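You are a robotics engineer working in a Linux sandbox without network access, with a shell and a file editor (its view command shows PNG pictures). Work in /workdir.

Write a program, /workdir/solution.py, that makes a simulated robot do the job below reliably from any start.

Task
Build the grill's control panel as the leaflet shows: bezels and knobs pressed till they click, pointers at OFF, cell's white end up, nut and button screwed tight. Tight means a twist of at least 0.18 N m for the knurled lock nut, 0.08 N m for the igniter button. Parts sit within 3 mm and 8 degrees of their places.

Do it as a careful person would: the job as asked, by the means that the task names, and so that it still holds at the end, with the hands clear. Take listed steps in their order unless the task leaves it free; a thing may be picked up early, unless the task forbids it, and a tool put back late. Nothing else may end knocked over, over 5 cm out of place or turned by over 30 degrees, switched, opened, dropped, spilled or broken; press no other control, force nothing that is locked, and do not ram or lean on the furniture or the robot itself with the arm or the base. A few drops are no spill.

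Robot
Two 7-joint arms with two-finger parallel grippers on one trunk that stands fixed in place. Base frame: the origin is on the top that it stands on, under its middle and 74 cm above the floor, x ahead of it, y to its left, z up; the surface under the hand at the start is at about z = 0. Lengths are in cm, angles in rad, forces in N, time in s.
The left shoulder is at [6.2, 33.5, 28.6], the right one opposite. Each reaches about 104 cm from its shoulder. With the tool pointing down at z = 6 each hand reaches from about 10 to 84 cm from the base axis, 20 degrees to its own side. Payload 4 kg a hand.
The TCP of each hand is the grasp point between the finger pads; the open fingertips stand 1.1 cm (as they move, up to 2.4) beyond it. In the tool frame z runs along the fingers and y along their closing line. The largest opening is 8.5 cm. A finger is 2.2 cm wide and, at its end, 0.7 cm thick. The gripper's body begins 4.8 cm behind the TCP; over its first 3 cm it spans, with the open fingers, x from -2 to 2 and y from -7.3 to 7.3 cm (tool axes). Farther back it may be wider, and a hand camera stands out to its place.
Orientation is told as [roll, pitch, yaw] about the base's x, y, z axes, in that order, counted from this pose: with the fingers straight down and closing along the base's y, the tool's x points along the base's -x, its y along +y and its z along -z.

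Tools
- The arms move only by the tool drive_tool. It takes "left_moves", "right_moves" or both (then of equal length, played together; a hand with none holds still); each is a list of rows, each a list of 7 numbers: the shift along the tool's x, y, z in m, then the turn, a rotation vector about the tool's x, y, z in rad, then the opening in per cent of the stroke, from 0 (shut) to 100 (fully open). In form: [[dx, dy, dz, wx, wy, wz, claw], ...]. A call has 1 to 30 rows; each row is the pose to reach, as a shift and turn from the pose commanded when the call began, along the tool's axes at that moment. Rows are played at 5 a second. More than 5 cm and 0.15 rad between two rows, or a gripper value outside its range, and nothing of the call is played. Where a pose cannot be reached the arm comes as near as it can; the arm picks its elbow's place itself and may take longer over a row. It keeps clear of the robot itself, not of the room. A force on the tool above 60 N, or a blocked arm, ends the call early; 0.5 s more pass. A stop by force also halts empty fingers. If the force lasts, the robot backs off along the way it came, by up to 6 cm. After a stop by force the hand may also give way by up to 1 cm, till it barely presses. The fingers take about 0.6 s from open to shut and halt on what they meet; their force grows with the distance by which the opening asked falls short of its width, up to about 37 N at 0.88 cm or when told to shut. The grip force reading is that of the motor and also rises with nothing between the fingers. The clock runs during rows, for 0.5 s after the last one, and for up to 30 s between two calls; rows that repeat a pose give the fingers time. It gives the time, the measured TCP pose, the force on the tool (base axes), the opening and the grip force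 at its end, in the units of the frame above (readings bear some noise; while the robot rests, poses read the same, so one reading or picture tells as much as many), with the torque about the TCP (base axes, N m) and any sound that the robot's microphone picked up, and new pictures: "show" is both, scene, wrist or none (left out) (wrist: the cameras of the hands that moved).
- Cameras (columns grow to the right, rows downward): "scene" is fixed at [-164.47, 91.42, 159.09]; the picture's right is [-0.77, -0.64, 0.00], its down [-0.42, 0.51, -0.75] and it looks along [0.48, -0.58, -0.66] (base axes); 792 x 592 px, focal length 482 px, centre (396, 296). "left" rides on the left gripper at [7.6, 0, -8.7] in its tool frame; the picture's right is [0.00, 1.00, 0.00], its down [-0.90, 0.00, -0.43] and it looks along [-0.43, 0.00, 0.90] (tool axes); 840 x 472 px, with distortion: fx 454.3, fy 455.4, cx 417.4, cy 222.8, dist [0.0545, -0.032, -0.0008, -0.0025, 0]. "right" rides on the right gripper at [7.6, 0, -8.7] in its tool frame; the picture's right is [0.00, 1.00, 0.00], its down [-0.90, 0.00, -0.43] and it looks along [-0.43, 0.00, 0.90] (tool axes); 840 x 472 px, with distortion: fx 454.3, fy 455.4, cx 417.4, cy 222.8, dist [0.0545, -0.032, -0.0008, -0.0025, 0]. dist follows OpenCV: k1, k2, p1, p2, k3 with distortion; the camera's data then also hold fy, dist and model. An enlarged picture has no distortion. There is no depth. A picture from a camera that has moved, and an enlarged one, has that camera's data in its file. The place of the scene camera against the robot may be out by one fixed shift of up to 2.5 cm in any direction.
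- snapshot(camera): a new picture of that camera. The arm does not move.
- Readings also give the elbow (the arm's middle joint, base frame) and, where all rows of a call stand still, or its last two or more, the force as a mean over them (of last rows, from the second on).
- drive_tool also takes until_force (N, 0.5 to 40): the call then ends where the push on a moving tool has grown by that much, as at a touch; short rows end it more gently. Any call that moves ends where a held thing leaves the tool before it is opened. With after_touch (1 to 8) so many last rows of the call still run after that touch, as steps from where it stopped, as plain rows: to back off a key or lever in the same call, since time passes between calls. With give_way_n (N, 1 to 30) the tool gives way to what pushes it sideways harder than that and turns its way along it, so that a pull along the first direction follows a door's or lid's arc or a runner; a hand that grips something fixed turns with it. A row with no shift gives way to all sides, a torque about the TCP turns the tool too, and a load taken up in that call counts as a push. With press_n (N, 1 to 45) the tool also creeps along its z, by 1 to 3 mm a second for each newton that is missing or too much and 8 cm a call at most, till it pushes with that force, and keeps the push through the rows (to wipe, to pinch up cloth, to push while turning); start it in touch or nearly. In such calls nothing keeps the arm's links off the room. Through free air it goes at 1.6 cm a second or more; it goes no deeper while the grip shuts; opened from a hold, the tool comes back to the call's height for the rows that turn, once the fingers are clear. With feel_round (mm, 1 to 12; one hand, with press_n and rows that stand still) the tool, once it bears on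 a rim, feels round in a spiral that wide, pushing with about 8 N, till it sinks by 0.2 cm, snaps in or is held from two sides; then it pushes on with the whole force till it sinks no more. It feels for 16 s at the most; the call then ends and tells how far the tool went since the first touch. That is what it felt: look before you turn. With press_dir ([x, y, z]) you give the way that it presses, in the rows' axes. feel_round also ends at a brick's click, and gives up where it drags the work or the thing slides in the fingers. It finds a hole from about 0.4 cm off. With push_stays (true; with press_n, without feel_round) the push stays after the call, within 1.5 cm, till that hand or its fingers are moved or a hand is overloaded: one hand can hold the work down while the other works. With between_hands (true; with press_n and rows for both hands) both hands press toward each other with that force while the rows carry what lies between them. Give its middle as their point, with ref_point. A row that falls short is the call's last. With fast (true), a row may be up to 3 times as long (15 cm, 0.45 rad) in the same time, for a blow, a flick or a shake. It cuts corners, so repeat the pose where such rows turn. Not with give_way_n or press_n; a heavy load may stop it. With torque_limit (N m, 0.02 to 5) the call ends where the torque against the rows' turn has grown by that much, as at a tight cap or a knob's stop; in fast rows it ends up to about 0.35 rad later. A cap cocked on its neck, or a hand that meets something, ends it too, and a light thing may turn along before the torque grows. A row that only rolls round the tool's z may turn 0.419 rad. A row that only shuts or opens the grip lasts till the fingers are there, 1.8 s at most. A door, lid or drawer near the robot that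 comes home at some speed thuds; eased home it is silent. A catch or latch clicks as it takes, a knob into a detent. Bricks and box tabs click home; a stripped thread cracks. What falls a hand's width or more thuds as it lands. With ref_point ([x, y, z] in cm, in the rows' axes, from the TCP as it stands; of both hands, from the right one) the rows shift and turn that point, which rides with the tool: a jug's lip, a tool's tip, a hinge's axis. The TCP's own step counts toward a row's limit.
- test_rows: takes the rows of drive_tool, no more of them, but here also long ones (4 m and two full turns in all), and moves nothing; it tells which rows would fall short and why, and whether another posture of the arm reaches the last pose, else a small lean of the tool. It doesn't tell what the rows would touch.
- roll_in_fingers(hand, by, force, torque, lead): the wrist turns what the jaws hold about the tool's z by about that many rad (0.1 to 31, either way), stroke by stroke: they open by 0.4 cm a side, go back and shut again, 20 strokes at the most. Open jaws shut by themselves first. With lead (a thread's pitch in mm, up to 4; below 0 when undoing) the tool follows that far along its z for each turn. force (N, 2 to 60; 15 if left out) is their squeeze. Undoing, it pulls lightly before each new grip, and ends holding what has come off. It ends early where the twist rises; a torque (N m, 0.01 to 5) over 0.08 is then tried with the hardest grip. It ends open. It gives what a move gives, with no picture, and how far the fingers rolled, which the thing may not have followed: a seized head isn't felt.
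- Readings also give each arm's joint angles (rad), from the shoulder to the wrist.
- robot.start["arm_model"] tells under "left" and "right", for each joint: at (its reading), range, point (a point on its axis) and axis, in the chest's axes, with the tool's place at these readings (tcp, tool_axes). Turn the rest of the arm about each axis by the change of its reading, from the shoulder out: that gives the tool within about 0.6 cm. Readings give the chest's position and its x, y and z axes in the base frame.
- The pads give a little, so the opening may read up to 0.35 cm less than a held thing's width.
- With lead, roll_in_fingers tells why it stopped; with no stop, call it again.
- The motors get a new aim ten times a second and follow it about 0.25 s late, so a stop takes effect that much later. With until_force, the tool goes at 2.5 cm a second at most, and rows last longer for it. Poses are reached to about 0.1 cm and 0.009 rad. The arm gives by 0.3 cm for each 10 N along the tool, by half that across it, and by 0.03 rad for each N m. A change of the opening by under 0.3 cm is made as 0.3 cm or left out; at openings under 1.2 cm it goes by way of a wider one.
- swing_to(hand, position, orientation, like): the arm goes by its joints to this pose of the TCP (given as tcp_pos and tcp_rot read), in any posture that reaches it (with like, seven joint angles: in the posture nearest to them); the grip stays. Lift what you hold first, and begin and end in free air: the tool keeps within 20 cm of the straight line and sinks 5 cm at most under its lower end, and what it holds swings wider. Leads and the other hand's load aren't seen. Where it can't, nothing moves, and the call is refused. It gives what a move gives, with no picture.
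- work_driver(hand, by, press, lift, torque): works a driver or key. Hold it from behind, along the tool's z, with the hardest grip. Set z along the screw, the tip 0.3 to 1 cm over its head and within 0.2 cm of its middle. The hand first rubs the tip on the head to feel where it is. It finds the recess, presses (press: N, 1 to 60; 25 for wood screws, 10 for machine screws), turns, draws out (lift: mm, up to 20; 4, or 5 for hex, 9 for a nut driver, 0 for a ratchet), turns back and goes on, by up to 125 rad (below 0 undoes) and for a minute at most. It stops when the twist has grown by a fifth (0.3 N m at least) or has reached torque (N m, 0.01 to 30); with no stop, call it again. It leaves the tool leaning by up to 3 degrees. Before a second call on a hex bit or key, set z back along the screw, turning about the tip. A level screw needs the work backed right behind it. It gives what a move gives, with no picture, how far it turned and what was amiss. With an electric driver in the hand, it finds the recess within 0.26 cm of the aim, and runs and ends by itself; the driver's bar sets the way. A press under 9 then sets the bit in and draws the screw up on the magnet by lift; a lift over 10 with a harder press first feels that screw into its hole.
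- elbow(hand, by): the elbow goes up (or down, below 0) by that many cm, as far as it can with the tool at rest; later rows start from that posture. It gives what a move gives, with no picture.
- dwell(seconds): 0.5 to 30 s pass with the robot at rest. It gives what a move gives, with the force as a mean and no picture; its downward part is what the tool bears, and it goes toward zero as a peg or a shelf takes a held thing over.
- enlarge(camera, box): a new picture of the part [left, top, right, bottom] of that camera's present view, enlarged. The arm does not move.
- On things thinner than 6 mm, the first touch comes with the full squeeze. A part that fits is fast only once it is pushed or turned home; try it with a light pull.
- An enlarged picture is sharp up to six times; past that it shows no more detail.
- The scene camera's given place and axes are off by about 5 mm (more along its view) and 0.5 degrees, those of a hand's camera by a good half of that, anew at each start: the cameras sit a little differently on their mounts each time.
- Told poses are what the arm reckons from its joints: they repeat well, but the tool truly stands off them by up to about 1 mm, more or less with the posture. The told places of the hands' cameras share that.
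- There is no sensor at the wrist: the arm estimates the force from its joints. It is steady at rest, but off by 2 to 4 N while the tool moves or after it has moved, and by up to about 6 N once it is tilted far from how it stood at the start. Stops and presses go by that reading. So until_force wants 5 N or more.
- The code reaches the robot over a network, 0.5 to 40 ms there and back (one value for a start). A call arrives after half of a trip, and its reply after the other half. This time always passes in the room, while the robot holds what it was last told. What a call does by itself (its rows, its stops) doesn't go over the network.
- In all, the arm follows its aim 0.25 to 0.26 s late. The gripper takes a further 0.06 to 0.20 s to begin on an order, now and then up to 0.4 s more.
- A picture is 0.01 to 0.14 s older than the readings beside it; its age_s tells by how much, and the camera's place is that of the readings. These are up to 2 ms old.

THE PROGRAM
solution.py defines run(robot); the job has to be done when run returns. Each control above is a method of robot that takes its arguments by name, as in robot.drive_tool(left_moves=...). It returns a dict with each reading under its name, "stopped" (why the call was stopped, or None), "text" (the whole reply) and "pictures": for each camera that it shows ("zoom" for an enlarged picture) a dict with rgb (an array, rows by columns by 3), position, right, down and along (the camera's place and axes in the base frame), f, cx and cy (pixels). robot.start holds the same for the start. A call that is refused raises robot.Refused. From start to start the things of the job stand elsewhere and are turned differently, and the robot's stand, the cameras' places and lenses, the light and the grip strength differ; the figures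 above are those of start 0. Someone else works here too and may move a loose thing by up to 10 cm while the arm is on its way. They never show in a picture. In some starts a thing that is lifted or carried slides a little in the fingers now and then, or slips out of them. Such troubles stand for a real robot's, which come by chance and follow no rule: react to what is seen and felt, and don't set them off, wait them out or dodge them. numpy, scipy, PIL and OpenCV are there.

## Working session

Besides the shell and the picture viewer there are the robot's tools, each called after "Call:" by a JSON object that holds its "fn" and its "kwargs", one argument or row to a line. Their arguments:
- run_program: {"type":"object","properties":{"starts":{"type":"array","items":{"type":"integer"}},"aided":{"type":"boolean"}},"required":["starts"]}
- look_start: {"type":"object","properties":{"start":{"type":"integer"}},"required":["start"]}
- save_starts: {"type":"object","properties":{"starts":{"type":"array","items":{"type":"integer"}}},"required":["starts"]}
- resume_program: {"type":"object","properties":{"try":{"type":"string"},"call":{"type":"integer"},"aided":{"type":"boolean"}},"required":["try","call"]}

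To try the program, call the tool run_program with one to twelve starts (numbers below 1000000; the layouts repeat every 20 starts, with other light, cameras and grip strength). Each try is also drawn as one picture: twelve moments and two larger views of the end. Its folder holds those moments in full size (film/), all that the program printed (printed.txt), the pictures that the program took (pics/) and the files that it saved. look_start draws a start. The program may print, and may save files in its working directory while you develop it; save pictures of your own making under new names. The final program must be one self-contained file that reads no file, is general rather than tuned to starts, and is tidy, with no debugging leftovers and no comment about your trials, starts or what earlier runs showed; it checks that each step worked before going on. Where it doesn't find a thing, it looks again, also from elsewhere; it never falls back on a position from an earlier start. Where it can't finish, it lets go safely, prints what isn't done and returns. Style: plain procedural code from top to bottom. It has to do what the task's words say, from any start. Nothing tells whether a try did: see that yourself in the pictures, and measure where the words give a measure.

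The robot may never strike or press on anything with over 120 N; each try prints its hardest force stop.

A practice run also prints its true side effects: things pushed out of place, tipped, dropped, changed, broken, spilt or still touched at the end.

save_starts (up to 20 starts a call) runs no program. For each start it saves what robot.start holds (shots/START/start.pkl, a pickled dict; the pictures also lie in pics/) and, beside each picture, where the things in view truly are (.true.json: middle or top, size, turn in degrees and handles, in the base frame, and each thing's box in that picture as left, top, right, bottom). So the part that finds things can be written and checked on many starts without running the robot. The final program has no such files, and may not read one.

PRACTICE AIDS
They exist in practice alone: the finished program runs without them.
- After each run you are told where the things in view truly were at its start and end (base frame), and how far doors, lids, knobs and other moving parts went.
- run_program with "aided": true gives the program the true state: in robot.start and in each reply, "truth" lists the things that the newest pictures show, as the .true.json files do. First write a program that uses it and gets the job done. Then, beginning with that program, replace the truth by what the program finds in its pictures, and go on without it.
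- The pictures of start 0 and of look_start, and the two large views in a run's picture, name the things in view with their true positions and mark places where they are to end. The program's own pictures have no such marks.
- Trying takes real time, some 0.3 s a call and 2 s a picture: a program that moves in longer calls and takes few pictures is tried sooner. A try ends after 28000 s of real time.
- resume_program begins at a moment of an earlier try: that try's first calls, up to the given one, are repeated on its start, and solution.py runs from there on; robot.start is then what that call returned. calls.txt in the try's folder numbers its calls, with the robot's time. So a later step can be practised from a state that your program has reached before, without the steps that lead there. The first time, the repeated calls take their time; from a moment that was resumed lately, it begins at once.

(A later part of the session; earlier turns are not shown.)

View /workdir/pics/all_046_start126.png

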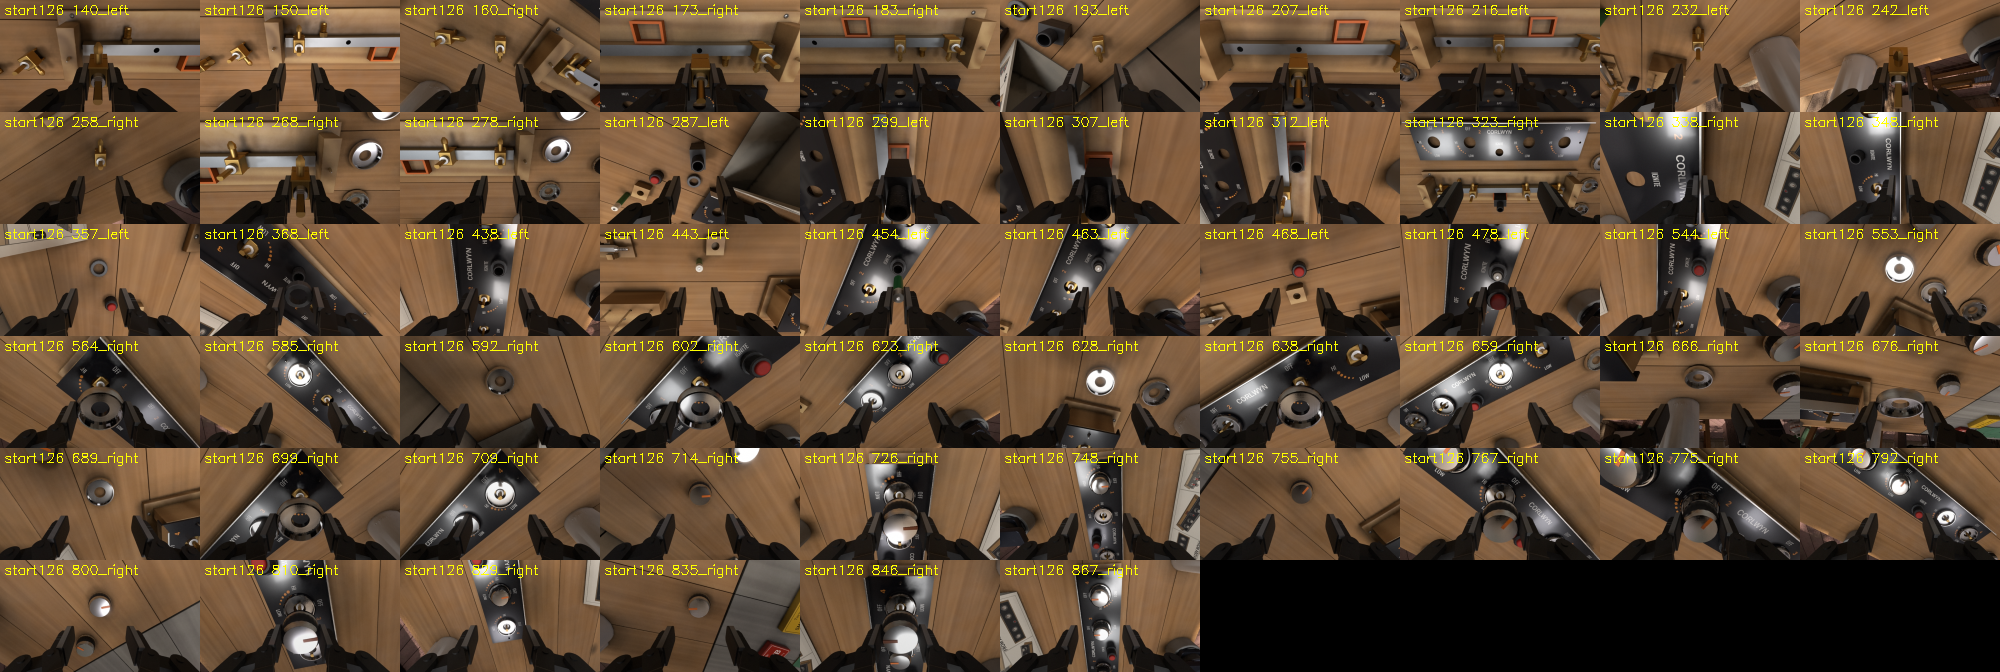

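View /workdir/pics/all_046_start129.png

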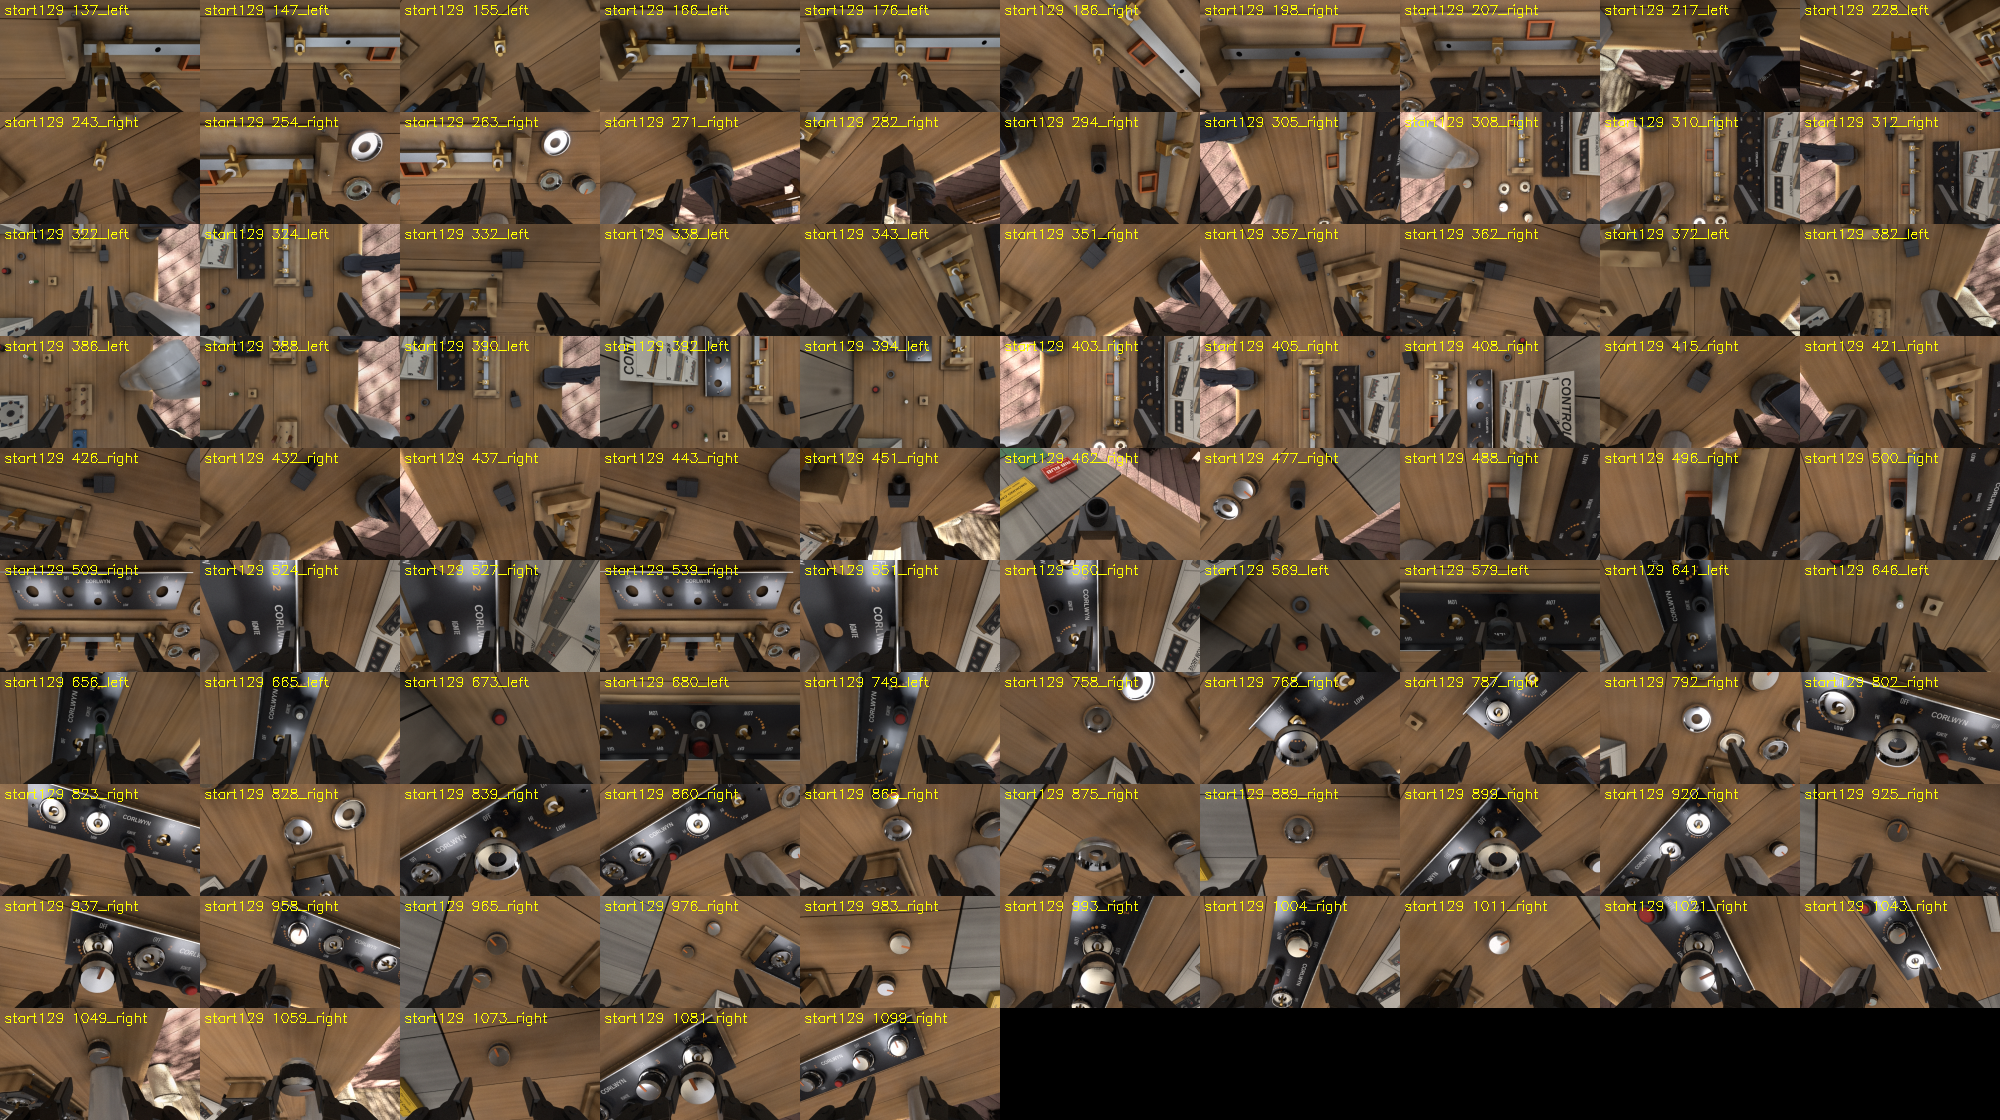

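View /workdir/pics/all_046_start134.png

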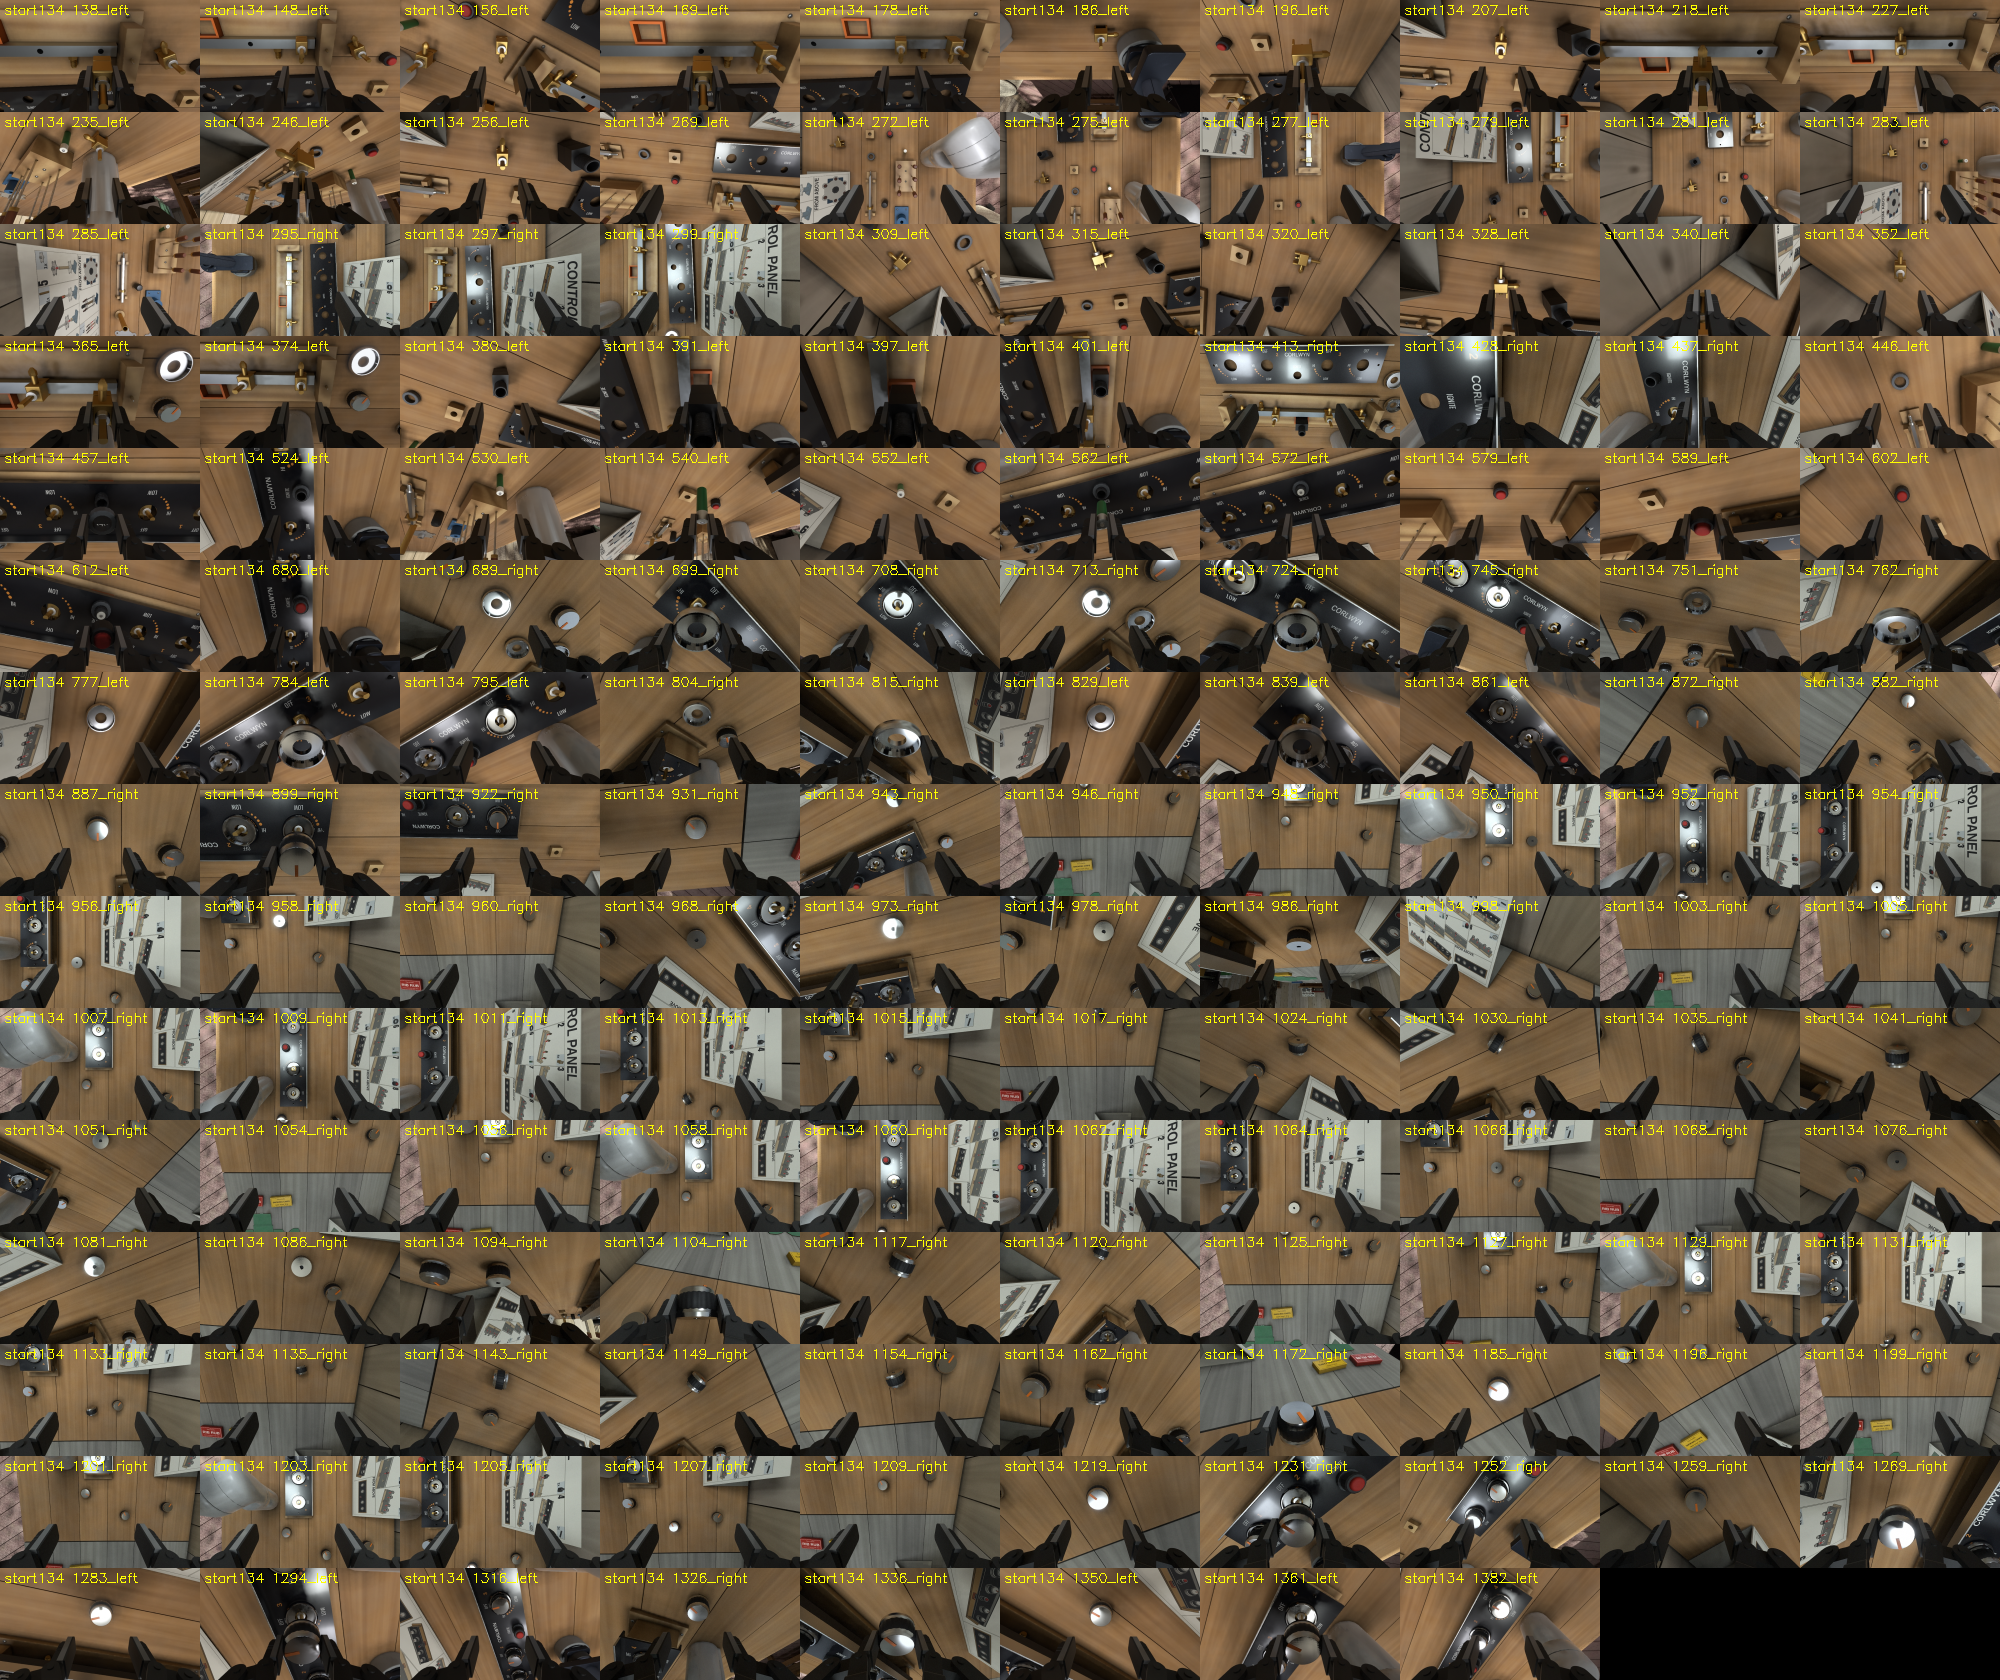

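View /workdir/pics/all_046_start136.png

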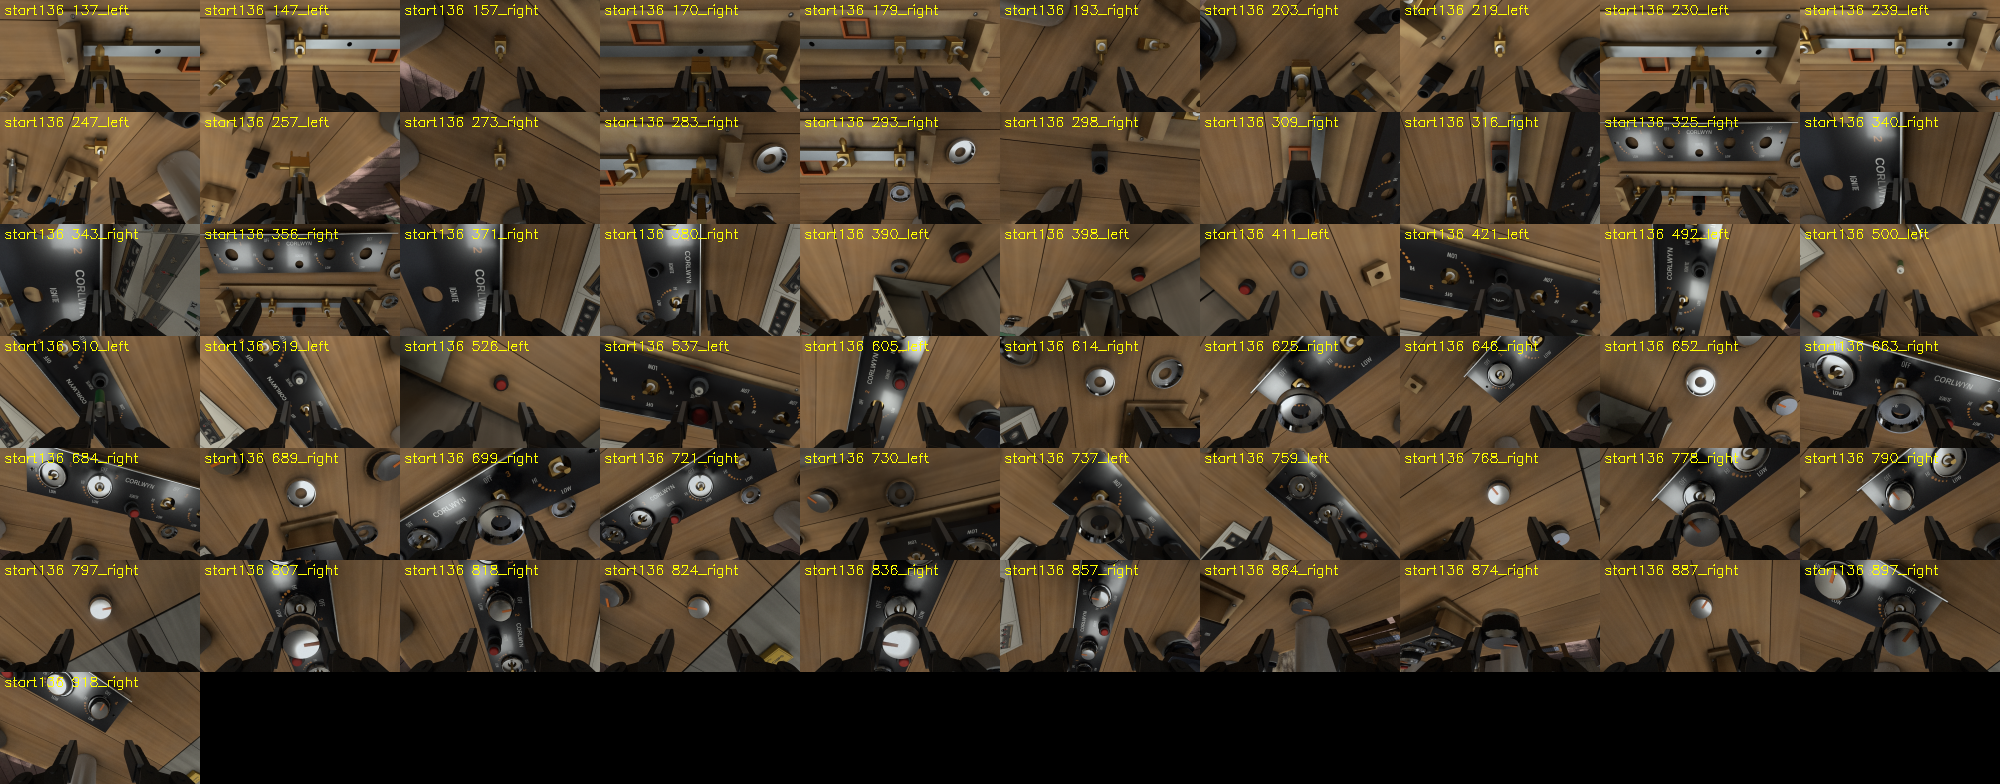

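View /workdir/pics/all_046_start137.png

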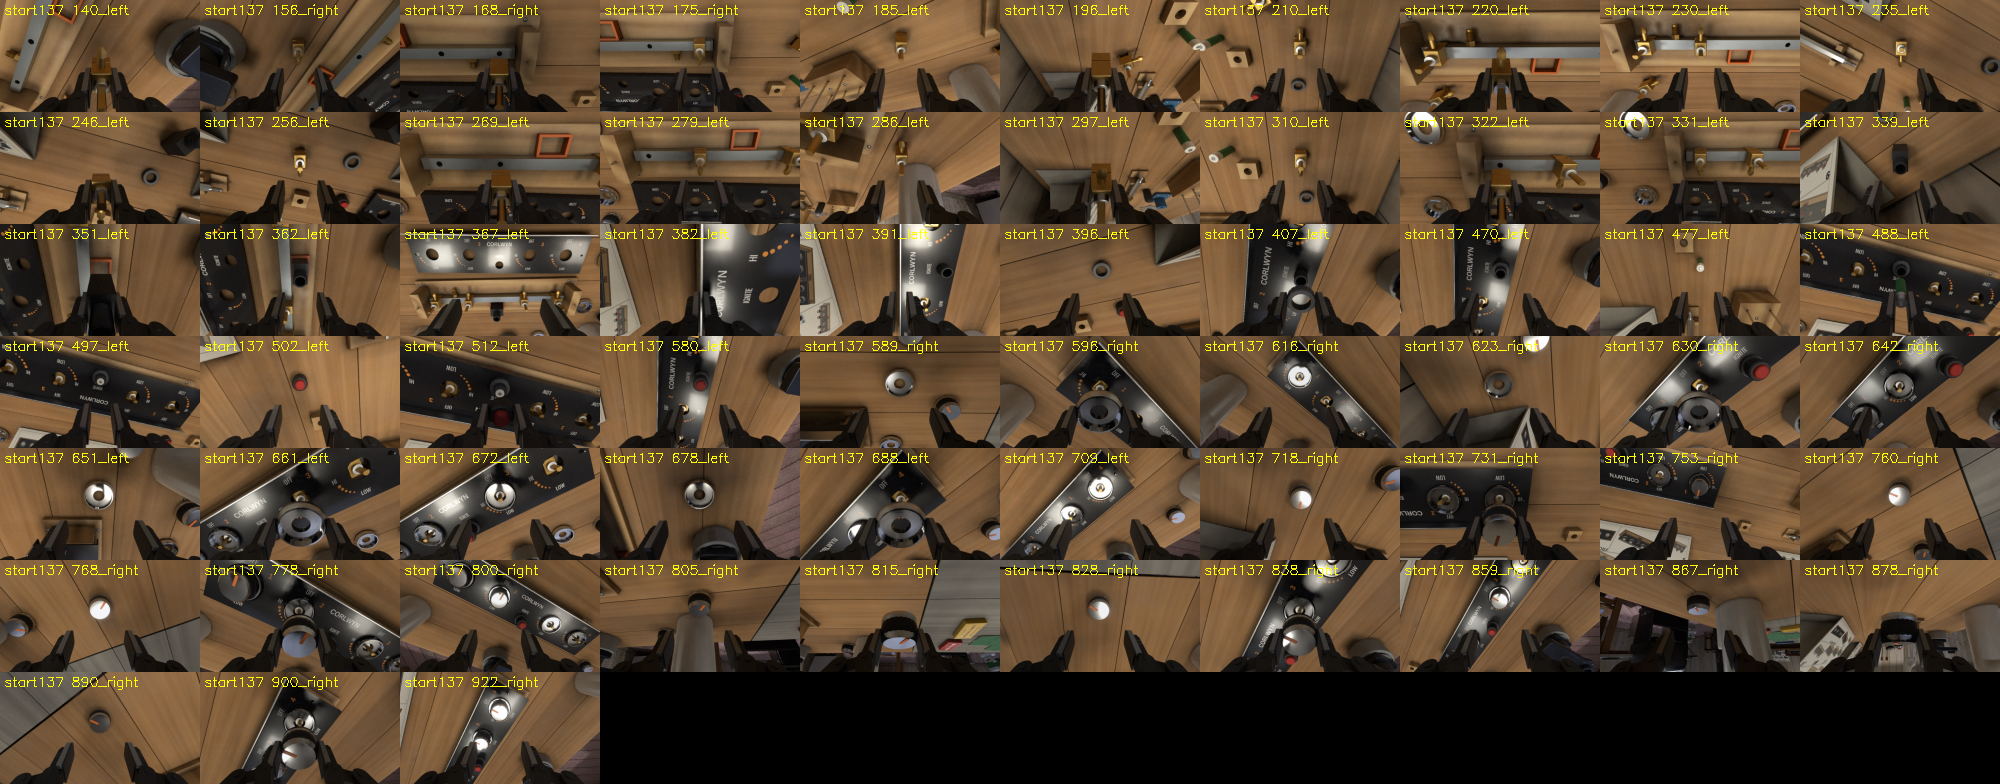

